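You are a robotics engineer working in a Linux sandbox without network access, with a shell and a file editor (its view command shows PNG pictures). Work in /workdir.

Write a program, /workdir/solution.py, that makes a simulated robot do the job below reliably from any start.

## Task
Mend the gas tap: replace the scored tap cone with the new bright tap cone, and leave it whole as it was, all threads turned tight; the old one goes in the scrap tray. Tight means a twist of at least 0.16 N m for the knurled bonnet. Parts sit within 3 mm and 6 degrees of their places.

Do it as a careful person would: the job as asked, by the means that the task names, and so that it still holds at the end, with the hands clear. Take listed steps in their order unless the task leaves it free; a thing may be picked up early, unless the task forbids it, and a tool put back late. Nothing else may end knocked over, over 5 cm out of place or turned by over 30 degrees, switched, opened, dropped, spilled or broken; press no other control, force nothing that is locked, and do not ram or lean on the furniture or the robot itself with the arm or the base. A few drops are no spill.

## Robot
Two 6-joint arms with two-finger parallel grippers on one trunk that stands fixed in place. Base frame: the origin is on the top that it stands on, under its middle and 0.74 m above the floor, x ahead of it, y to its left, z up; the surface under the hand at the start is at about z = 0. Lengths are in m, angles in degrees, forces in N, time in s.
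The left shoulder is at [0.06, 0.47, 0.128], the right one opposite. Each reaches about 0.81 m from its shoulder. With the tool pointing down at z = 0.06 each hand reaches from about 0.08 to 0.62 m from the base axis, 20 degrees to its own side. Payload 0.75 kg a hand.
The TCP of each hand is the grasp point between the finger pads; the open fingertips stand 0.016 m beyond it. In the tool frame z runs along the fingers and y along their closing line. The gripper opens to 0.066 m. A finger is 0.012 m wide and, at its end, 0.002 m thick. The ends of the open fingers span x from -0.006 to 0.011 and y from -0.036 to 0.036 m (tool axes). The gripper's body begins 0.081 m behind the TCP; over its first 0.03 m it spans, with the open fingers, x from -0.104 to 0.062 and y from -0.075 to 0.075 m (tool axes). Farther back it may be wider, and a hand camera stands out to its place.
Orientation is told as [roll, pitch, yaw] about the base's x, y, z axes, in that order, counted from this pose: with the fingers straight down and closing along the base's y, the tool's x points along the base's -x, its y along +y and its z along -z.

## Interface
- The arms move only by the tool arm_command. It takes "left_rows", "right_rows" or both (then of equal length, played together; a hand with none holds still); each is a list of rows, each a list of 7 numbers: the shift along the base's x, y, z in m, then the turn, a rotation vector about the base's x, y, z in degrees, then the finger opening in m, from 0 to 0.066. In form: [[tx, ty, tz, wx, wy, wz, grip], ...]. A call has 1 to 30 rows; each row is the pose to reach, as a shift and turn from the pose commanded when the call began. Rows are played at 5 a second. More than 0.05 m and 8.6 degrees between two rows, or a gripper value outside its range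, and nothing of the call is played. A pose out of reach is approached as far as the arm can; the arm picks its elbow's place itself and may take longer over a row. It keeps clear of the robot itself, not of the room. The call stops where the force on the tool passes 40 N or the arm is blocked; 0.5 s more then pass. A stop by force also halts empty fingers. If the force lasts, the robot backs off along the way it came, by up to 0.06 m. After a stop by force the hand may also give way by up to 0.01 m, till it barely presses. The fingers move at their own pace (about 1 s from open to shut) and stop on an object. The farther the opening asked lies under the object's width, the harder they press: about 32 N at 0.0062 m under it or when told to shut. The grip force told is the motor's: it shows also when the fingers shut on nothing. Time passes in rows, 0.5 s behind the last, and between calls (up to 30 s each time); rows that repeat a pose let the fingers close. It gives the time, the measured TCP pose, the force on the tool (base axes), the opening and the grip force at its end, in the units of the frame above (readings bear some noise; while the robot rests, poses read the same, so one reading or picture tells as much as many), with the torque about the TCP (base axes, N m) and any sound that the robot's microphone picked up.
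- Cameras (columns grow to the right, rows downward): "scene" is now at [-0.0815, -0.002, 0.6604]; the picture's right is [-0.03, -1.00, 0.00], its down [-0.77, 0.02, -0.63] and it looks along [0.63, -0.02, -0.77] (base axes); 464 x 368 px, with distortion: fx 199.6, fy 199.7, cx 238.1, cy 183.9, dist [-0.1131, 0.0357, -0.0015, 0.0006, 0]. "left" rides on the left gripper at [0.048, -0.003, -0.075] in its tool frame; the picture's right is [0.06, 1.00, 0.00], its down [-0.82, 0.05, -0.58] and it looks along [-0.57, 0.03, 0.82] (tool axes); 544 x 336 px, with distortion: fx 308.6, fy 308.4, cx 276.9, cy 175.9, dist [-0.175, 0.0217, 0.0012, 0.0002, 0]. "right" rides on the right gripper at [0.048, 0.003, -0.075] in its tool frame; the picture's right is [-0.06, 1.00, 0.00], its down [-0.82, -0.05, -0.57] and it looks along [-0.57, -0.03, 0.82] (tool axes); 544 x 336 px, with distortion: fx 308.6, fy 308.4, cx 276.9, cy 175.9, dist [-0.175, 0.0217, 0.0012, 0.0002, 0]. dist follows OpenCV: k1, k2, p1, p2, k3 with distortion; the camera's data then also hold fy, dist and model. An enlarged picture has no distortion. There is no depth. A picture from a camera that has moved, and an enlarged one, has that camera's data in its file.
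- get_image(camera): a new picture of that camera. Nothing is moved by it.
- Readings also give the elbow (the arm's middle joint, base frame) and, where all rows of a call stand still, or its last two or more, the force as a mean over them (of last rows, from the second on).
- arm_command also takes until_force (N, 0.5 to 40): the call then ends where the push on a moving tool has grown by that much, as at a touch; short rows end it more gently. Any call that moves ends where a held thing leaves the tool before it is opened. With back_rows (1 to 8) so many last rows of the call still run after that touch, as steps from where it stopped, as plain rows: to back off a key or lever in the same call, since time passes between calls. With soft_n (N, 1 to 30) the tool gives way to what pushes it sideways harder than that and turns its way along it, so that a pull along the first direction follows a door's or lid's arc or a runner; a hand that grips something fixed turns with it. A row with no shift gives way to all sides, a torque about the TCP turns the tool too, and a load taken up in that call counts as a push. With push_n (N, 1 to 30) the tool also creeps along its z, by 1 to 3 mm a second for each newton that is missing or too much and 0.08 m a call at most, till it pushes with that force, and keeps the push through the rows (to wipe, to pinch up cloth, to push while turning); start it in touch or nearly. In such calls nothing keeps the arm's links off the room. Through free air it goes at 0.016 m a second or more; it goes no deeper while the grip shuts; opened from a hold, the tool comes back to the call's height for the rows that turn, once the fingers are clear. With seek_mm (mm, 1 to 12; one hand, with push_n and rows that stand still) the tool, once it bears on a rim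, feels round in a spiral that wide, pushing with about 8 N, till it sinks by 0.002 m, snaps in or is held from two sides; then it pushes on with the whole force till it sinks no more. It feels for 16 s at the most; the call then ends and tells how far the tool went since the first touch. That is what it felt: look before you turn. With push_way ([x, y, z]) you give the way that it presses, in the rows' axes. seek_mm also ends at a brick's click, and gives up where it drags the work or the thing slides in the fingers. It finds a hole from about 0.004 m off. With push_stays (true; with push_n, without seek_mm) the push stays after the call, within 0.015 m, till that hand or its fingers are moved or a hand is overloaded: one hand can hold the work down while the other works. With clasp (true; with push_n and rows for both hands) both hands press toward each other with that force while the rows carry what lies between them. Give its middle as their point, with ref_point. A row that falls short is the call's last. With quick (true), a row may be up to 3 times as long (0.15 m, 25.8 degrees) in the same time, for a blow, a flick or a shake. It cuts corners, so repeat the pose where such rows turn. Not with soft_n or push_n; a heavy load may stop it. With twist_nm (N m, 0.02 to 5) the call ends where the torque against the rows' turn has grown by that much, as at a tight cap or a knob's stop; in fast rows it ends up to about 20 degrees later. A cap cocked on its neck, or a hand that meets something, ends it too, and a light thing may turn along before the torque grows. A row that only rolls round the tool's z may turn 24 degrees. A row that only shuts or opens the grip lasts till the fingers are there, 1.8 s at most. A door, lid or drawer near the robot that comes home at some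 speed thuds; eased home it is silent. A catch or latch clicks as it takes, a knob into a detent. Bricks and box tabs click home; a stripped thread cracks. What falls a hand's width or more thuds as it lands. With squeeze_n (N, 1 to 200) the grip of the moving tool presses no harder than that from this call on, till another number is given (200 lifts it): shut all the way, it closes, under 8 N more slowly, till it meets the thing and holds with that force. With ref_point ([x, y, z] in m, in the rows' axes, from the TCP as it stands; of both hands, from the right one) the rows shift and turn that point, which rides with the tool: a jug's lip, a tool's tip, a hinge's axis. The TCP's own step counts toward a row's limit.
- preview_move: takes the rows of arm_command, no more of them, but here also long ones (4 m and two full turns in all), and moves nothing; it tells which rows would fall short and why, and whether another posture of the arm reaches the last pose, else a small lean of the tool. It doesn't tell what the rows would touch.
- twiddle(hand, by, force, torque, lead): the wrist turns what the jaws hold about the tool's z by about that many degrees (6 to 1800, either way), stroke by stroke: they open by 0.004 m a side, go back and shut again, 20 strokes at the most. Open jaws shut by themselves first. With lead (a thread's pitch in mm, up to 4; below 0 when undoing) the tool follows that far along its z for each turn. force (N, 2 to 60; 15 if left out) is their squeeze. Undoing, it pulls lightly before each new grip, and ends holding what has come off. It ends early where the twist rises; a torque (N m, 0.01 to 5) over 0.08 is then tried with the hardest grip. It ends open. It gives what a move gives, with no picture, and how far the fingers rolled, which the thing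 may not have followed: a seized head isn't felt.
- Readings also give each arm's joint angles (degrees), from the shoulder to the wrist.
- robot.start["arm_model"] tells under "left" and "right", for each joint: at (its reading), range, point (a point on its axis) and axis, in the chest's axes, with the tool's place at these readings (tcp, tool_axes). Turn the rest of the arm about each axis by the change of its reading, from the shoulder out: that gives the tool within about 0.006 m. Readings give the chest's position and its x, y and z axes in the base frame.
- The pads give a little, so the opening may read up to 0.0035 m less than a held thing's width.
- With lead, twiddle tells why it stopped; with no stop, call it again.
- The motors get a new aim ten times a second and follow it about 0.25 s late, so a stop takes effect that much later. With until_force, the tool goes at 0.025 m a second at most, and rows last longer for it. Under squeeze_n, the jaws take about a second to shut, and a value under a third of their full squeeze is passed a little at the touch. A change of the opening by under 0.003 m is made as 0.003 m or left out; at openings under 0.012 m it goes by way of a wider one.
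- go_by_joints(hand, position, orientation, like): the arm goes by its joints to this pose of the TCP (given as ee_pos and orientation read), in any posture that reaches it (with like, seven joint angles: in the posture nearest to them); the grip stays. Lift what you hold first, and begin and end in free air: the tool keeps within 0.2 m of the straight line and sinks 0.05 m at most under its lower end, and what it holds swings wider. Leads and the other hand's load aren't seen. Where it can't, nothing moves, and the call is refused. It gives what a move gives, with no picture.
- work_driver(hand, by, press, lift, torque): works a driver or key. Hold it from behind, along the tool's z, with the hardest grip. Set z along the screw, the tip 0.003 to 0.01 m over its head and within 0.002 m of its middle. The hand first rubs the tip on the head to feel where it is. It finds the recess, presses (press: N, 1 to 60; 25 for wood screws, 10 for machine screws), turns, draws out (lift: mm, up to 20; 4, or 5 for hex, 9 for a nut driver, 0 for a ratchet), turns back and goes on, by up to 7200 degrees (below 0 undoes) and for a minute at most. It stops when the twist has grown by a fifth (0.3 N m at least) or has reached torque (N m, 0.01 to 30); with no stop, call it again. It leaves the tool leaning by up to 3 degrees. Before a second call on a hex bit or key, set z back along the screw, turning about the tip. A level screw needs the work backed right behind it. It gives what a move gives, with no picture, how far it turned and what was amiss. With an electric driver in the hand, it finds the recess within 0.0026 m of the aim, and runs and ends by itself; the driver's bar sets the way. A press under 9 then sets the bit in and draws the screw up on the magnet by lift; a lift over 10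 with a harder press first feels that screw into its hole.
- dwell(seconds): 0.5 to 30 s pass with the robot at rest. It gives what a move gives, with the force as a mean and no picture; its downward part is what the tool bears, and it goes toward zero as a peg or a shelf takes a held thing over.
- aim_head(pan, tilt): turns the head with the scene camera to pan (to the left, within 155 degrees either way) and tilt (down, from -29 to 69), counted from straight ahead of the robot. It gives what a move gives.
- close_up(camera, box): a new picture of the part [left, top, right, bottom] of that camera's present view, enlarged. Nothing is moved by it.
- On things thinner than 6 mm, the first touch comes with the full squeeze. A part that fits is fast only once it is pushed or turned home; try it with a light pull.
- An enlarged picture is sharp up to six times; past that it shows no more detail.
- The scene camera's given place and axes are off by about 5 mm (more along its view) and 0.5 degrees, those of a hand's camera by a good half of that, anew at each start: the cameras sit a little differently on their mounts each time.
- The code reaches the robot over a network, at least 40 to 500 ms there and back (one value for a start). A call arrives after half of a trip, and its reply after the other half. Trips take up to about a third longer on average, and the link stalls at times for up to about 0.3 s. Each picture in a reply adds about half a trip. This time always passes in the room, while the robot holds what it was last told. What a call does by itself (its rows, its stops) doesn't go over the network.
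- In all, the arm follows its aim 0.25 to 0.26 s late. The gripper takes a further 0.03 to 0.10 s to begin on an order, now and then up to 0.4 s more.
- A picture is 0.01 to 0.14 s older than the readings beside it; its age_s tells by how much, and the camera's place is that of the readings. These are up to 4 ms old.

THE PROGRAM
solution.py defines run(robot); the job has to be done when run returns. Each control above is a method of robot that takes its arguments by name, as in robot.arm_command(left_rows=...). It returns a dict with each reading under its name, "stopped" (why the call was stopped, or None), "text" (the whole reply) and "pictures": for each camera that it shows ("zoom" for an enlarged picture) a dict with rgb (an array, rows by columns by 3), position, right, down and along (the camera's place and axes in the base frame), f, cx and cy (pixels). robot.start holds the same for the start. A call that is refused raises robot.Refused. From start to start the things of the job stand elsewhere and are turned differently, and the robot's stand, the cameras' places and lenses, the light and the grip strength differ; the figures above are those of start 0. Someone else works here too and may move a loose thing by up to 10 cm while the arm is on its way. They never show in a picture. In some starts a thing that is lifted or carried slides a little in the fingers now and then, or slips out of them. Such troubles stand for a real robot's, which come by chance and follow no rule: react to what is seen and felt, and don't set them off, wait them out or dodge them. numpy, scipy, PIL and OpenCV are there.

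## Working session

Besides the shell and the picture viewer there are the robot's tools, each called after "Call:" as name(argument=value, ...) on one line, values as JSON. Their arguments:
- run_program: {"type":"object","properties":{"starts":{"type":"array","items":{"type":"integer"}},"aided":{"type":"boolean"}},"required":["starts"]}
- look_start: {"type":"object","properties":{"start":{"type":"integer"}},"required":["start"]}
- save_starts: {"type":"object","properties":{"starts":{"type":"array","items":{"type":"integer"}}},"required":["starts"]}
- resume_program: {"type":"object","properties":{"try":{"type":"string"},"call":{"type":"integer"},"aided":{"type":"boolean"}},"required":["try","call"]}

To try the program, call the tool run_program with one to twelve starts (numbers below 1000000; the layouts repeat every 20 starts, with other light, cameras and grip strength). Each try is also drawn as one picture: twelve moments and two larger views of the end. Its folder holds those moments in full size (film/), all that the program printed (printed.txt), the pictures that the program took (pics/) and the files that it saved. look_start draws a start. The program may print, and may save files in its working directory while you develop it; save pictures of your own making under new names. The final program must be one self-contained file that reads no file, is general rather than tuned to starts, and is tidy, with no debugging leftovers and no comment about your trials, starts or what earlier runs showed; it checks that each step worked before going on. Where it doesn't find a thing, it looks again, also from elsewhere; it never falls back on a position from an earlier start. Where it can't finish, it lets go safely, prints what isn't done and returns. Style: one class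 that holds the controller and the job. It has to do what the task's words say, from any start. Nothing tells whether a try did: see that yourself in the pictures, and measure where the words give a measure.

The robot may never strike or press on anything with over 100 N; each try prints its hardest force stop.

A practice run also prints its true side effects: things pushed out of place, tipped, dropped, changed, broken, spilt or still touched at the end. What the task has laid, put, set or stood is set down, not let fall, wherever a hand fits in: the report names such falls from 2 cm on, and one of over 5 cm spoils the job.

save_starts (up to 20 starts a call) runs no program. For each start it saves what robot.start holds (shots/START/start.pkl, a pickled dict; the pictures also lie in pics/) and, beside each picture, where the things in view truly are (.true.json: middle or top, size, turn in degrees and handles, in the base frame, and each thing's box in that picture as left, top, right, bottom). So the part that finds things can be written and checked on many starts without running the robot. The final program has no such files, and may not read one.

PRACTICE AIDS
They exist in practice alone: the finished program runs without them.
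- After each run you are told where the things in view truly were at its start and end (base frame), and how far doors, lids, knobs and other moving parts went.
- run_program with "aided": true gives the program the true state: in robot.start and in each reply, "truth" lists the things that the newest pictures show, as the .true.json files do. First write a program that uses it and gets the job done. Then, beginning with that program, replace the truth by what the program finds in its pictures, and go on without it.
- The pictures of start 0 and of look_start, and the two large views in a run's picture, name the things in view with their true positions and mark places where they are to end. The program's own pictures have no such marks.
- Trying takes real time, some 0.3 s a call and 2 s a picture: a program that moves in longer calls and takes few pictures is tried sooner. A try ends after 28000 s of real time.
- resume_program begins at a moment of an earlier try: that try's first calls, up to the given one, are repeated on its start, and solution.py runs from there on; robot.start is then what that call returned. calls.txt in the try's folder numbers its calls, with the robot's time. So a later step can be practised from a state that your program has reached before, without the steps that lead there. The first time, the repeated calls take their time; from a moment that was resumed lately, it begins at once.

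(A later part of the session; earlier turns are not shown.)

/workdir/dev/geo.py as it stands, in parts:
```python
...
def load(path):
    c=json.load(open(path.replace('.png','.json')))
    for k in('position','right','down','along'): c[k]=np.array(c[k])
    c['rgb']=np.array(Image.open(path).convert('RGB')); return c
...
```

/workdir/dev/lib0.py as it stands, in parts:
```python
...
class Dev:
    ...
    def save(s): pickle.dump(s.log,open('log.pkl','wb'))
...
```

Call:
run_program(starts=[9,10,2,16], aided=true)

```text
start 9: the program ran to its end; ended at 85 s after 69 calls; force stops 0; side effects: none; picture: runs/005_start9/film.png
truly, at the start (base frame, m): bright tap cone middle [0.212, 0.16, 0.024], turned 60.0 degrees; knurled bonnet middle [0.33, 0.0, 0.079], turned -90.0 degrees; tap knob middle [0.33, 0.0, 0.127], turned -90.0 degrees; scrap tray top [0.316, -0.194, 0.006], turned -97.0 degrees; scrap tray middle [0.316, -0.194, 0.018], turned -97.0 degrees; leaflet middle [0.605, 0.013, 0.133], turned -92.0 degrees
truly, at the end (base frame, m): bright tap cone middle [0.212, 0.16, 0.024], turned 60.0 degrees; tap spindle middle [0.33, 0.0, 0.106], turned -90.0 degrees; knurled bonnet middle [0.33, 0.0, 0.079], turned -90.0 degrees; tap knob middle [0.33, 0.0, 0.127], turned -90.0 degrees; scrap tray top [0.316, -0.194, 0.006], turned -97.0 degrees; scrap tray middle [0.316, -0.194, 0.018], turned -97.0 degrees
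ne
12 t 35.1 left [0.269, 0.1073, 0.0759] [-0.8, -20.3, -60.0] F [0.6, -1.1, 2.8] M [0.17, 0.15, 0.0] gap 0.066 0.1 stop None
13 t 37.4 left [0.2822, 0.082, 0.1027] [-1.0, 0.1, -60.2] F [-4.5, 6.6, -0.7] M [-0.18, -0.04, 0.0] gap 0.066 0.1 stop None
14 t 39.4 left [0.2831, 0.0818, 0.1261] [-1.0, 1.8, -60.1] F [-0.2, 0.6, -3.9] M [-0.26, -0.06, 0.02] gap 0.066 0.0 stop None
15 t 41.4 left [0.2878, 0.0731, 0.1851] [-1.0, 0.7, -60.0] F [-3.0, 6.0, -3.5] M [-0.19, -0.04, -0.01] gap 0.066 0.2 stop None
0 t 47.3 right [0.269, -0.1085, 0.2125] [0.8, 0.0, 59.9] F [-2.7, -6.7, -2.9] M [0.03, -0.11, 0.0] gap 0.066 0.1 stop None
1 t 49.3 right [0.2894, -0.0738, 0.1935] [0.8, -0.1, 60.0] F [-3.5, -8.4, -3.4] M [0.13, -0.1, -0.02] gap 0.066 0.1 stop None
2 t 51.2 right [0.3054, -0.0471, 0.1904] [0.8, -0.1, 60.0] F [-5.4, -8.3, -4.0] M [0.11, -0.14, 0.01] gap 0.066 0.1 stop None
3 t 53.0 right [0.291, -0.0686, 0.1777] [0.8, 1.6, 60.1] F [6.3, 8.4, 1.9] M [-0.04, -0.03, 0.02] gap 0.066 0.2 stop None
4 t 55.4 right [0.2601, -0.0438, 0.191] [0.4, 0.0, 30.3] F [-4.3, -9.0, -2.8] M [0.09, 0.03, 0.03] gap 0.066 0.0 stop None
5 t 57.7 right [0.2474, -0.0036, 0.1911] [0.0, -0.2, 0.2] F [-4.0, -10.9, -4.6] M [0.14, -0.06, 0.01] gap 0.066 0.0 stop None
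6 t 60.9 right [0.2895, -0.0685, 0.1799] [0.8, 1.6, 60.0] F [2.7, 4.7, -0.5] M [0.14, -0.07, -0.02] gap 0.066 0.1 stop None
7 t 63.4 right [0.3273, -0.0805, 0.1924] [1.4, 0.2, 90.1] F [-5.4, -8.0, -4.0] M [0.14, -0.05, 0.0] gap 0.066 0.0 stop None
8 t 65.8 right [0.3669, -0.0708, 0.1909] [2.0, -0.3, 120.1] F [-7.8, -9.8, -4.9] M [0.15, -0.11, 0.01] gap 0.066 0.1 stop None
9 t 69.0 right [0.2914, -0.0704, 0.1794] [1.1, 1.6, 60.1] F [4.2, 6.2, 0.6] M [-0.01, -0.09, 0.01] gap 0.066 0.1 stop None
10 t 71.1 right [0.2692, -0.1057, 0.1641] [0.7, -13.5, 60.2] F [4.3, 7.5, 1.9] M [-0.19, 0.04, 0.0] gap 0.066 0.0 stop None
11 t 73.2 right [0.2683, -0.1064, 0.1286] [0.9, -15.4, 60.1] F [0.8, 0.4, 2.6] M [-0.15, 0.06, -0.03] gap 0.066 0.1 stop None
12 t 75.3 right [0.2686, -0.1062, 0.0783] [0.8, -20.4, 60.3] F [-0.1, 0.5, 3.3] M [-0.16, 0.05, 0.0] gap 0.066 0.0 stop None
13 t 77.5 right [0.2849, -0.0829, 0.1031] [0.9, 0.2, 60.0] F [-4.7, -7.5, -0.6] M [0.18, -0.04, -0.03] gap 0.066 0.1 stop None
14 t 79.5 right [0.2847, -0.0821, 0.13] [0.9, 1.8, 60.1] F [-1.6, -2.1, -3.6] M [0.19, -0.05, -0.01] gap 0.066 0.1 stop None
15 t 81.5 right [0.2902, -0.0712, 0.1927] [0.9, 0.2, 60.0] F [-4.4, -7.4, -3.6] M [0.16, -0.04, 0.01] gap 0.066 0.0 stop None

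start 10: the program crashed; ended at 0 s after 1 calls; force stops 0; side effects: none; picture: runs/005_start10/film.png
truly, at the start (base frame, m): bright tap cone middle [0.235, 0.088, 0.024], turned -87.0 degrees; knurled bonnet middle [0.33, 0.0, 0.079], turned -90.0 degrees; tap knob middle [0.33, 0.0, 0.127], turned -90.0 degrees; scrap tray top [0.303, -0.182, 0.006], turned -104.0 degrees; scrap tray middle [0.303, -0.182, 0.018], turned -104.0 degrees; leaflet middle [0.587, 0.095, 0.133], turned -75.0 degrees
truly, at the end (base frame, m): bright tap cone middle [0.235, 0.088, 0.024], turned -87.0 degrees; knurled bonnet middle [0.33, 0.0, 0.079], turned -90.0 degrees; tap knob middle [0.33, 0.0, 0.127], turned -90.0 degrees; scrap tray top [0.303, -0.182, 0.006], turned -104.0 degrees; scrap tray middle [0.303, -0.182, 0.018], turned -104.0 degrees; leaflet middle [0.587, 0.095, 0.133], turned -75.0 degrees
Traceback (most recent call last):
  File "solution.py", line 53, in run
    d.go(h,park[h],tool(0))
    ~~~~^^^^^^^^^^^^^^^^^^^
  File "solution.py", line 37, in go
    return s.rel(h,np.array(p)-p0,w,g,**k)
           ~~~~~^^^^^^^^^^^^^^^^^^^^^^^^^^
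  File "solution.py", line 30, in rel
    r=s.call('arm_command',**{h+'_rows':rows},**k)
  File "solution.py", line 15, in call
    r=getattr(s.robot,name)(**k)
Refused: 0.0661 is not a number from 0 to 0.066

start 2: the program ran to its end; ended at 67 s after 69 calls; force stops 0; side effects: none; picture: runs/005_start2/film.png
truly, at the start (base frame, m): bright tap cone middle [0.312, 0.092, 0.024], turned 94.0 degrees; knurled bonnet middle [0.28, -0.05, 0.079], turned -90.0 degrees; tap knob middle [0.28, -0.05, 0.127], turned -90.0 degrees; scrap tray top [0.317, -0.316, 0.006], turned -85.0 degrees; scrap tray middle [0.317, -0.316, 0.018], turned -85.0 degrees; leaflet middle [0.536, -0.022, 0.133], turned -82.0 degrees
truly, at the end (base frame, m): bright tap cone middle [0.312, 0.092, 0.024], turned 94.0 degrees; tap spindle middle [0.28, -0.05, 0.106], turned -90.0 degrees; knurled bonnet middle [0.28, -0.05, 0.079], turned -90.0 degrees; tap knob middle [0.28, -0.05, 0.127], turned -90.0 degrees; scrap tray top [0.317, -0.316, 0.006], turned -85.0 degrees; scrap tray middle [0.317, -0.316, 0.018], turned -85.0 degrees
op None
12 t 28.9 left [0.2328, 0.0622, 0.0806] [-1.2, -20.5, -66.9] F [0.7, -1.3, 3.2] M [0.15, 0.09, 0.05] gap 0.066 0.1 stop None
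13 t 30.6 left [0.2437, 0.0386, 0.1039] [-1.2, 0.2, -67.0] F [-4.0, 9.7, -1.9] M [-0.17, -0.11, 0.02] gap 0.066 0.0 stop None
14 t 32.0 left [0.2433, 0.0375, 0.1322] [-1.3, 1.5, -66.9] F [-0.8, 3.9, -3.9] M [-0.15, -0.09, 0.0] gap 0.066 0.1 stop None
15 t 33.5 left [0.2479, 0.027, 0.1923] [-1.2, 0.2, -66.9] F [-5.1, 11.4, -4.5] M [-0.18, -0.14, -0.03] gap 0.066 0.0 stop None
0 t 38.9 right [0.224, -0.1595, 0.2116] [0.5, 0.2, 61.9] F [-2.1, -6.1, -3.3] M [-0.14, 0.06, 0.01] gap 0.066 0.1 stop None
1 t 40.3 right [0.2422, -0.1238, 0.1902] [0.5, 0.2, 62.0] F [-2.7, -6.7, -2.3] M [-0.15, 0.03, 0.03] gap 0.066 0.2 stop None
2 t 41.8 right [0.2564, -0.0962, 0.19] [0.5, -0.1, 62.1] F [-3.7, -7.0, -4.4] M [0.13, -0.11, 0.0] gap 0.066 0.0 stop None
3 t 43.2 right [0.2438, -0.1191, 0.1822] [0.5, 1.1, 62.1] F [4.6, 7.6, 1.9] M [-0.17, 0.07, 0.01] gap 0.066 0.2 stop None
4 t 45.1 right [0.2116, -0.0965, 0.1901] [-0.1, -0.1, 32.3] F [-2.6, -8.2, -3.2] M [0.13, -0.02, 0.02] gap 0.066 0.0 stop None
5 t 46.9 right [0.1996, -0.0561, 0.1895] [-0.3, -0.7, 2.7] F [-2.1, -8.7, -3.1] M [0.19, -0.04, 0.02] gap 0.066 0.1 stop None
6 t 49.6 right [0.2414, -0.1185, 0.1831] [0.4, 1.1, 62.5] F [3.8, 6.3, 0.9] M [0.0, -0.03, -0.02] gap 0.066 0.1 stop None
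7 t 51.4 right [0.28, -0.1312, 0.1914] [1.0, -0.3, 92.5] F [-4.6, -6.7, -3.1] M [0.11, -0.12, -0.03] gap 0.066 0.1 stop None
8 t 53.3 right [0.3193, -0.118, 0.1902] [1.3, -0.5, 122.2] F [-6.0, -7.6, -4.3] M [0.15, -0.09, -0.05] gap 0.066 0.1 stop None
9 t 55.9 right [0.244, -0.1199, 0.1829] [0.4, 1.1, 62.6] F [4.5, 6.5, 1.8] M [-0.13, 0.13, 0.02] gap 0.066 0.0 stop None
10 t 57.4 right [0.2227, -0.1576, 0.167] [0.3, -14.2, 62.5] F [4.0, 6.7, 2.6] M [-0.14, 0.1, 0.03] gap 0.066 0.1 stop None
11 t 58.8 right [0.2226, -0.1578, 0.126] [0.4, -15.7, 62.4] F [-0.2, 0.5, 3.0] M [-0.2, 0.07, 0.04] gap 0.066 0.1 stop None
12 t 60.3 right [0.2239, -0.156, 0.0774] [0.3, -20.8, 62.3] F [0.1, 0.6, 3.1] M [-0.14, 0.11, -0.03] gap 0.066 0.2 stop None
13 t 61.9 right [0.2357, -0.1332, 0.1015] [0.5, -0.5, 62.5] F [-2.9, -7.3, -2.0] M [0.21, -0.08, 0.0] gap 0.066 0.1 stop None
14 t 63.4 right [0.2366, -0.1321, 0.1298] [0.5, 1.2, 62.5] F [0.0, 0.6, -3.4] M [0.15, -0.06, 0.0] gap 0.066 0.1 stop None
15 t 64.8 right [0.2416, -0.1214, 0.1835] [0.5, 1.0, 62.6] F [-2.0, -3.2, -4.0] M [0.17, -0.08, 0.01] gap 0.066 0.1 stop None

start 16: the program ran to its end; ended at 78 s after 65 calls; force stops 0; side effects: none; picture: runs/005_start16/film.png
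truly, at the start (base frame, m): bright tap cone middle [0.285, 0.074, 0.024], turned -163.0 degrees; knurled bonnet middle [0.33, -0.05, 0.079], turned -90.0 degrees; tap knob middle [0.33, -0.05, 0.127], turned -90.0 degrees; scrap tray top [0.302, -0.336, 0.006], turned -103.0 degrees; scrap tray middle [0.302, -0.336, 0.018], turned -103.0 degrees; leaflet middle [0.552, -0.076, 0.133], turned -90.0 degrees
truly, at the end (base frame, m): bright tap cone middle [0.285, 0.074, 0.024], turned -163.0 degrees; knurled bonnet middle [0.33, -0.05, 0.079], turned -90.0 degrees; tap knob middle [0.33, -0.05, 0.127], turned -90.0 degrees; scrap tray top [0.302, -0.336, 0.006], turned -103.0 degrees; scrap tray middle [0.302, -0.336, 0.018], turned -103.0 degrees; leaflet middle [0.552, -0.076, 0.133], turned -90.0 degrees
2 t 29.4 left [0.2734, 0.0599, 0.0805] [-1.2, -20.1, -62.3] F [0.3, -1.4, 3.2] M [0.18, 0.04, -0.01] gap 0.066 0.1 stop None
13 t 31.5 left [0.2865, 0.0353, 0.1047] [-1.3, 0.2, -62.6] F [-4.3, 8.8, -1.5] M [-0.15, -0.05, -0.02] gap 0.066 0.0 stop None
14 t 33.4 left [0.2869, 0.0342, 0.1352] [-1.3, 1.2, -62.6] F [-2.1, 3.7, -3.2] M [-0.16, -0.1, -0.02] gap 0.066 0.1 stop None
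15 t 35.4 left [0.2916, 0.0254, 0.1934] [-1.3, 0.3, -62.6] F [-6.1, 11.1, -5.6] M [-0.2, -0.05, -0.03] gap 0.066 0.0 stop None
0 t 41.5 right [0.2632, -0.1551, 0.2122] [0.8, 0.1, 57.0] F [-3.5, -6.2, -2.4] M [-0.18, 0.08, 0.0] gap 0.066 0.1 stop None
1 t 43.4 right [0.2841, -0.1218, 0.191] [0.8, 0.2, 57.1] F [-3.7, -6.2, -1.0] M [-0.18, 0.08, -0.01] gap 0.066 0.1 stop None
2 t 45.3 right [0.3009, -0.0949, 0.1901] [0.8, -0.1, 57.2] F [-4.3, -7.6, -2.1] M [0.17, -0.12, 0.0] gap 0.066 0.0 stop None
3 t 47.3 right [0.2864, -0.1173, 0.1786] [0.8, 1.6, 57.2] F [5.2, 8.4, 1.8] M [-0.19, 0.09, -0.01] gap 0.066 0.1 stop None
4 t 49.6 right [0.257, -0.0897, 0.19] [0.4, -0.1, 27.2] F [-4.4, -7.8, -3.7] M [0.18, -0.01, 0.02] gap 0.066 0.1 stop None
5 t 52.0 right [0.2495, -0.0494, 0.1901] [-0.1, -0.2, -2.7] F [-3.5, -8.7, -3.5] M [0.19, -0.06, 0.04] gap 0.066 0.0 stop None
6 t 55.1 right [0.2851, -0.1157, 0.1791] [0.6, 1.7, 57.3] F [6.1, 8.6, 1.7] M [-0.11, 0.09, -0.02] gap 0.066 0.1 stop None
7 t 57.5 right [0.3237, -0.1317, 0.1906] [1.2, -0.2, 87.1] F [-5.3, -6.8, -3.4] M [0.11, -0.11, 0.01] gap 0.066 0.1 stop None
8 t 59.9 right [0.3643, -0.1231, 0.1897] [1.5, -0.4, 117.2] F [-6.8, -7.3, -3.2] M [0.12, -0.14, 0.01] gap 0.066 0.0 stop None
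9 t 63.0 right [0.2868, -0.1167, 0.1786] [0.8, 1.6, 57.4] F [5.8, 8.8, 2.5] M [-0.13, 0.15, 0.01] gap 0.066 0.0 stop None
10 t 64.9 right [0.2644, -0.1518, 0.1632] [0.7, -13.6, 57.3] F [5.0, 6.1, 1.2] M [-0.18, 0.08, 0.01] gap 0.066 0.1 stop None
11 t 66.9 right [0.2636, -0.1533, 0.126] [0.7, -15.5, 57.2] F [-0.1, 0.5, 3.2] M [-0.22, 0.07, 0.01] gap 0.066 0.1 stop None
12 t 68.8 right [0.2639, -0.153, 0.076] [0.7, -20.6, 57.0] F [0.7, 0.3, 3.9] M [-0.15, 0.15, 0.0] gap 0.066 0.0 stop None
13 t 71.0 right [0.2776, -0.1299, 0.1015] [0.7, -0.1, 57.4] F [-4.4, -6.0, -1.2] M [0.15, -0.1, -0.02] gap 0.066 0.2 stop None
14 t 72.9 right [0.2786, -0.1286, 0.1268] [0.7, 1.9, 57.4] F [0.2, -0.4, -4.5] M [0.18, -0.11, -0.05] gap 0.066 0.1 stop None
15 t 74.8 right [0.2848, -0.1189, 0.1803] [0.8, 1.4, 57.5] F [-0.9, -2.2, -3.2] M [0.17, -0.1, 0.04] gap 0.066 0.0 stop None
```

```bash
cd /workdir/dev; cat > fit0.py <<'E'
import numpy as np, cv2, pickle
from scipy.spatial.transform import Rotation as Rot
def rvec(v): return Rot.from_rotvec(v).as_matrix()
R0=np.diag([-1.,1.,-1.])
class View:
    def __init__(s,p):
        s.C=np.array(p['position'],float); R=np.column_stack([p['right'],p['down'],p['along']])
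        U,_,V=np.linalg.svd(R); s.R=U@V
        s.f=p['f']; s.fy=p.get('fy',p['f']); s.cx=p['cx']; s.cy=p['cy']; s.dist=np.array(p.get('dist',np.zeros(5)),float)
        s.rgb=p['rgb']; s.img=cv2.GaussianBlur(p['rgb'].astype(np.float32),(0,0),0.8)
    def pix(s,Q):
        x=Q[...,0]/Q[...,2];y=Q[...,1]/Q[...,2];k1,k2,p1,p2,k3=s.dist
        r2=np.minimum(x*x+y*y,2.0);g=1+r2*(k1+r2*(k2+r2*k3))
        return np.stack([s.cx+s.f*(x*g+2*p1*x*y+p2*(r2+2*x*x)),s.cy+s.fy*(y*g+p1*(r2+2*y*y)+2*p2*x*y)],-1)
    def project(s,P,C=None,R=None):
        return s.pix((np.asarray(P)-(s.C if C is None else C))@(s.R if R is None else R))
    def ray(s,uv):
        K=np.array([[s.f,0,s.cx],[0,s.fy,s.cy],[0,0,1]])
        xy=cv2.undistortPoints(np.array(uv,float).reshape(-1,1,2),K,s.dist).reshape(-1,2)
        d=np.c_[xy,np.ones(len(xy))]@s.R.T
        return (d/np.linalg.norm(d,axis=1,keepdims=True)).reshape(np.shape(uv)[:-1]+(3,))
def seg(a,b,out,step=0.004):
    a=np.array(a,float);b=np.array(b,float);n=max(2,int(np.linalg.norm(b-a)/step))
    t=(np.arange(n)+.5)/n
    return a+np.outer(t,b-a),np.tile((b-a)/np.linalg.norm(b-a),(n,1)),np.tile(out,(n,1)).astype(float)
def circ(c,r,n=24):
    a=np.arange(n)*2*np.pi/n;o=np.c_[np.cos(a),np.sin(a),0*a]
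    return np.array(c)+r*o,np.c_[-np.sin(a),np.cos(a),0*a],o
def hit_box(C,X,lo,hi):
    d=X-C; d=np.where(abs(d)<1e-9,1e-9,d)
    t0=(np.array(lo)-C)/d;t1=(np.array(hi)-C)/d
    a=np.minimum(t0,t1).max(1);b=np.maximum(t0,t1).min(1)
    return (a<b)&(a<0.995)&(b>0)
def hit_cyl(C,X,c,r,z0,z1):
    d=X-C;ta=(z0-C[2])/d[:,2];tb=(z1-C[2])/d[:,2]
    lo=np.clip(np.minimum(ta,tb),0,.99);hi=np.clip(np.maximum(ta,tb),0,.99)
    e=C[:2]-np.array(c[:2]);t=np.clip(-(d[:,:2]@e)/(d[:,:2]**2).sum(1),lo,hi)
    return (np.linalg.norm(e+t[:,None]*d[:,:2],axis=1)<r)&(hi>lo)
ZP=0.008
def model(C,zp=ZP):
    E=[]
    hx,hy=0.05,0.075
    for a,b,o in[((hx,-hy),(hx,hy),(1,0,0)),((-hx,-hy),(-hx,hy),(-1,0,0)),((-hx,hy),(hx,hy),(0,1,0)),((-hx,-hy),(hx,-hy),(0,-1,0))]:
        near=np.dot(C[:2]-np.array(a),o[:2])>0
        E.append(seg((*a,0 if near else zp),(*b,0 if near else zp),o)+((-1,2,-1),0))
    for sx in(-1,1):
        for sy in(-1,1): E.append(circ((0.041*sx,0.066*sy,zp+0.0008),0.005,10)+((.6,.6,.6),1))
    X,T,O,W,I=[],[],[],[],[]
    for x,t,o,w,i in E: X+=[x];T+=[t];O+=[o];W+=[np.tile(w,(len(x),1))];I+=[np.full(len(x),i)]
    X,T,O,W,I=map(np.concatenate,(X,T,O,W,I))
    hid=hit_cyl(C,X,(0,0),0.023,0.04,0.141)|hit_box(C,X,(-0.05,-0.03,0.009),(0.05,0.03,0.042))|hit_box(C,X,(-0.015,-0.064,0.009),(0.015,0.064,0.042))
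    x,t,o=circ((0,0,0.138),0.015,24)
    X=np.r_[X[~hid],x];T=np.r_[T[~hid],t];O=np.r_[O[~hid],o];W=np.r_[W[~hid],np.tile((-1,-1,-1),(24,1))];I=np.r_[I[~hid],np.full(24,2)]
    return X,T,O,W,I
def search(v,uv,n,W,L,mask=None):
    s=np.arange(-L-1,L+1.01,0.5)
    P=(uv[:,None]+s[None,:,None]*n[:,None]).astype(np.float32)
    prof=(cv2.remap(v.img,P[...,0],P[...,1],cv2.INTER_LINEAR,borderMode=cv2.BORDER_REPLICATE)*W[:,None]).sum(2)
    g=(prof[:,2:]-prof[:,:-2]);s=s[1:-1]
    k=np.argmax((g*np.exp(-.5*(s/L)**2))[:,1:-1],1)+1;i=np.arange(len(k))
    for _ in range(2):
        k=np.clip(k+(g[i,k+1]>g[i,k])-1*(g[i,k-1]>g[i,k]),1,len(s)-2)
    a,b,c=g[i,k-1],g[i,k],g[i,k+1]
    off=s[k]+0.5*np.clip(.5*(a-c)/np.minimum(a-2*b+c,-1e-6),-1,1)
    H,Wd=v.img.shape[:2]
    ok=(b>2)&(uv[:,0]>3)&(uv[:,0]<Wd-4)&(uv[:,1]>3)&(uv[:,1]<H-4)&(abs(off)<L)
    if mask is not None: ok&=~mask[np.clip(uv[:,1],0,H-1).astype(int),np.clip(uv[:,0],0,Wd-1).astype(int)]
    return off,ok
def fingers(v):
    m=np.zeros(v.img.shape[:2],np.uint8)
    H,W=m.shape
    cv2.fillPoly(m,[np.array([(0,140),(175,95),(185,130),(105,H),(0,H)]),np.array([(W,140),(365,95),(355,130),(440,H),(W,H)])],1)
    return m>0
def fitpose(v,T,draw=None,zp=ZP):
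    C=v.C-T;R=v.R.copy()
    r,g,b=np.moveaxis(v.img,2,0)
    red=((r>1.5*g)&(r>1.4*b)&(r>60)).astype(np.uint8)
    n,lab,st,cen=cv2.connectedComponentsWithStats(red)
    u=v.project(np.array([0,0,0.128]),C,R)
    cand=[i for i in range(1,n) if st[i,4]>1200]
    if not cand or not(20<u[1]<300): return None
    i=min(cand,key=lambda i:np.linalg.norm(cen[i]-u))
    d=v.ray(cen[i]);w=np.array([0,0,0.128])-C;w/=np.linalg.norm(w)
    R=rvec(np.cross(d,w))@R
    mask=fingers(v)
    for L in(14,14,10,8,6,4,3,2,2):
        X,Tn,O,W,I=model(C,zp)
        uv=v.project(X,C,R);t=v.project(X+1e-4*Tn,C,R)-uv;n=np.c_[-t[:,1],t[:,0]];n/=np.linalg.norm(n,axis=1,keepdims=True)
        n*=np.sign(((v.project(X+1e-4*O,C,R)-uv)*n).sum(1))[:,None]
        off,ok=search(v,uv,n,W,L,mask)
        if L>6: ok&=I!=1
        tgt=uv+off[:,None]*n
        for it in range(4):
            f=lambda x:((v.project(X,C+x[:3],rvec(x[3:])@R)-tgt)*n).sum(1)[ok]
            r0=f(np.zeros(6));J=np.array([(f(np.eye(6)[k]*1e-5)-r0)/1e-5 for k in range(6)]).T
            w=1/(1+(r0/(L/4))**2)
            x=-np.linalg.solve(J.T@(w[:,None]*J)+np.diag([1/.01**2]*3+[1/.1**2]*3),J.T@(w*r0))
            C=C+x[:3];R=rvec(x[3:])@R
    if draw is not None:
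        im=cv2.resize(v.rgb,None,fx=2,fy=2,interpolation=cv2.INTER_CUBIC)
        for p,o in zip(v.project(X,C,R),ok): cv2.circle(im,tuple(int(round(q*2+.5)) for q in p),1,(255,255,0) if o else(255,0,255),-1)
        draw.append(im)
    return C+T,R,np.sqrt(np.mean(r0**2)),ok.sum(),[np.round(np.mean(r0[I[ok]==k]),2) if (I[ok]==k).any() else None for k in range(3)]
if __name__=='__main__':
    import sys
    from PIL import Image
    out=[]
    for run in sys.argv[1:]:
        log=pickle.load(open(f'../runs/{run}/log.pkl','rb'));T=log[0]['T'];dr=[]
        for e in log[1:]:
            v=View(e['pic']);h=e['cam'];res=fitpose(v,T,dr)
            if res is None: continue
            C,R,rms,n,m=res
            p=np.array(e['read'][h+'_ee_pos']);dR=R@v.R.T
            pt=C+dR@(p-v.C)
            Rt=Rot.from_euler('xyz',e['read'][h+'_orientation'],degrees=True).as_matrix()@R0
            print(h[0],e['tag'],'dp',((pt-p)*1e3).round(1),'dR',np.degrees(Rot.from_matrix(dR).as_rotvec()).round(2),'tool',(Rt.T@(pt-p)*1e3).round(1),(Rt.T@np.degrees(Rot.from_matrix(dR).as_rotvec())).round(2),'rms %.2f'%rms,n,[float(x) if x is not None else x for x in m])
            out.append(dict(run=run,h=h,C=C,R=R,v=(v.C,v.R),read=e['read'],cmd=e['cmd'],tag=e['tag'],rms=rms,am=log[0]['arm_model']))
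        Image.fromarray(np.vstack([np.hstack(dr[0:2]),np.hstack(dr[4:6])])).save('/tmp/m.png')
    pickle.dump(out,open('cal.pkl','wb'))
E
python3 fit0.py 005_start9
```

```text
l 0 dp [ 29.4 -35.8 -14. ] dR [18.63 -3.42 17.13] tool [-45.8   7.6  13.8] [-12.29  14.14 -17.35] rms 0.85 31 [0.1, -0.16, -0.11]
l 1 dp [ 26.5 -20.1 -26.9] dR [18.93  2.24 15.25] tool [-30.8  13.2  26.7] [ -7.5   17.29 -15.52] rms 1.07 36 [0.12, 0.28, 0.32]
l 2 dp [ 0.6 -5.2 -2. ] dR [ 1.46 -3.34 -0.85] tool [-4.9 -2.1  2. ] [-3.63 -0.39  0.84] rms 0.39 117 [0.03, 0.47, -0.19]
l 3 dp [ 40.8 -12.3 -25.2] dR [13.29  3.94 -1.25] tool [-31.9  29.5  23.7] [-3.28 13.5   0.97] rms 0.91 38 [0.01, 0.12, -0.25]
l 4 dp [ 1.7 -5.3 -1.5] dR [ 1.13 -3.3  -1.04] tool [-4.1 -3.8  1.5] [-2.64 -2.28  1.05] rms 0.45 137 [0.12, 0.36, -0.22]
l 5 dp [ 1.6 -6.1 -1.2] dR [ 0.91 -3.36 -0.59] tool [-1.6 -6.1  1.2] [-0.93 -3.36  0.59] rms 0.48 152 [0.08, 0.37, -0.05]
l 6 dp [ 43.6 -13.7 -28.6] dR [14.25  4.19 -2.04] tool [-34.6  31.1  27.2] [-3.6  14.45  1.76] rms 0.80 33 [0.2, -1.05, 0.05]
l 7 dp [-8.5 -1.7  1.8] dR [14.73 -4.33  6.02] tool [-1.7 -8.6 -1.6] [-4.36 14.58 -6.35] rms 0.85 57 [0.01, -0.18, 0.2]
l 8 dp [-8.8 -8.6 -3. ] dR [ 18.98  -4.3  -14.43] tool [-11.8  -3.2   3.2] [ 5.86 18.97 13.89] rms 0.94 56 [-0.13, 0.19, -0.21]
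l 9 dp [ 21.3 -15.6 -21.7] dR [17.95 -0.3  15.62] tool [-24.7  11.1  20.8] [ -8.74  15.15 -16.13] rms 1.10 40 [-0.03, -0.07, 0.16]
l 10 dp [ 16.7  36.7 -12.7] dR [-13.13  -6.18  -0.26] tool [25.8 33.   6.4] [  1.24 -14.46   0.2 ] rms 0.69 45 [0.21, 0.5, -0.19]
l 11 dp [-0.8 -4.  -0.2] dR [ 1.49 -3.06 -2.38] tool [-2.9 -2.7  1.1] [-2.66 -0.19  3.19] rms 0.43 110 [0.01, 0.35, -0.08]
l 15 dp [ 32.9 -18.9 -23.6] dR [17.24  3.87  8.02] tool [-33.1  19.4  22.9] [-5.17 16.72 -8.38] rms 0.92 34 [-0.05, 0.32, 0.05]
r 0 dp [-2.7 -9.6  5.6] dR [-0.88  2.1  -2.96] tool [ 9.7 -2.4 -5.6] [-1.37  1.77  2.99] rms 0.35 137 [0.07, 0.4, -0.27]
r 1 dp [-2.1 -9.2  5.4] dR [-0.95  2.09 -3.1 ] tool [ 9.  -2.7 -5.5] [-1.32  1.82  3.13] rms 0.35 137 [0.05, 0.41, -0.26]
r 2 dp [-2.  -9.   4.9] dR [-0.97  2.05 -3.04] tool [ 8.8 -2.7 -5. ] [-1.29  1.82  3.07] rms 0.37 125 [0.03, 0.6, -0.07]
r 3 dp [-2.1 -9.2  5.5] dR [-0.98  2.05 -3.12] tool [ 9.2 -2.6 -5.2] [-1.37  1.82  3.11] rms 0.35 137 [0.04, 0.46, -0.14]
r 4 dp [-2.  -7.5  5.4] dR [-0.99  2.1  -2.94] tool [ 5.5 -5.5 -5.5] [-0.2   2.29  2.96] rms 0.36 119 [0.09, 0.28, -0.2]
r 5 dp [-0.7 -5.5  5.1] dR [-1.15  1.81 -2.98] tool [ 0.7 -5.5 -5.1] [1.16 1.81 2.97] rms 0.42 147 [0.03, 0.35, -0.23]
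r 6 dp [-2.1 -9.   5.5] dR [-0.99  2.05 -3.12] tool [ 9.  -2.6 -5.3] [-1.37  1.84  3.11] rms 0.32 137 [0.04, 0.43, -0.17]
r 7 dp [ -0.8 -10.4   5.3] dR [-0.97  2.17 -2.96] tool [10.5  0.9 -5.3] [-2.18  0.89  2.97] rms 0.46 126 [0.03, 0.45, 0.06]
r 8 dp [ -5.1 -10.1   6.6] dR [-1.18  0.41 -2.95] tool [ 6.2  9.7 -6.3] [-0.93  0.72  2.98] rms 0.56 128 [0.04, 0.59, -0.32]
r 9 dp [-2.  -8.9  5.4] dR [-1.03  2.08 -3.07] tool [ 8.9 -2.7 -5.2] [-1.37  1.87  3.07] rms 0.34 136 [0.03, 0.47, -0.12]
r 10 dp [-2.5 -9.7  2.8] dR [-0.61  2.77 -3.11] tool [ 8.8 -2.6 -5. ] [-1.32  1.86  3.53] rms 0.30 134 [0.07, 0.25, -0.18]
r 11 dp [-2.5 -9.5  2.4] dR [-0.71  2.82 -3.27] tool [ 8.5 -2.5 -4.9] [-1.14  1.97  3.74] rms 0.32 131 [0.09, 0.16, -0.1]
r 15 dp [-2.3 -8.8  5.2] dR [-0.97  2.11 -3.03] tool [ 8.8 -2.4 -5.2] [-1.36  1.85  3.06] rms 0.35 137 [0.03, 0.48, -0.19]
```

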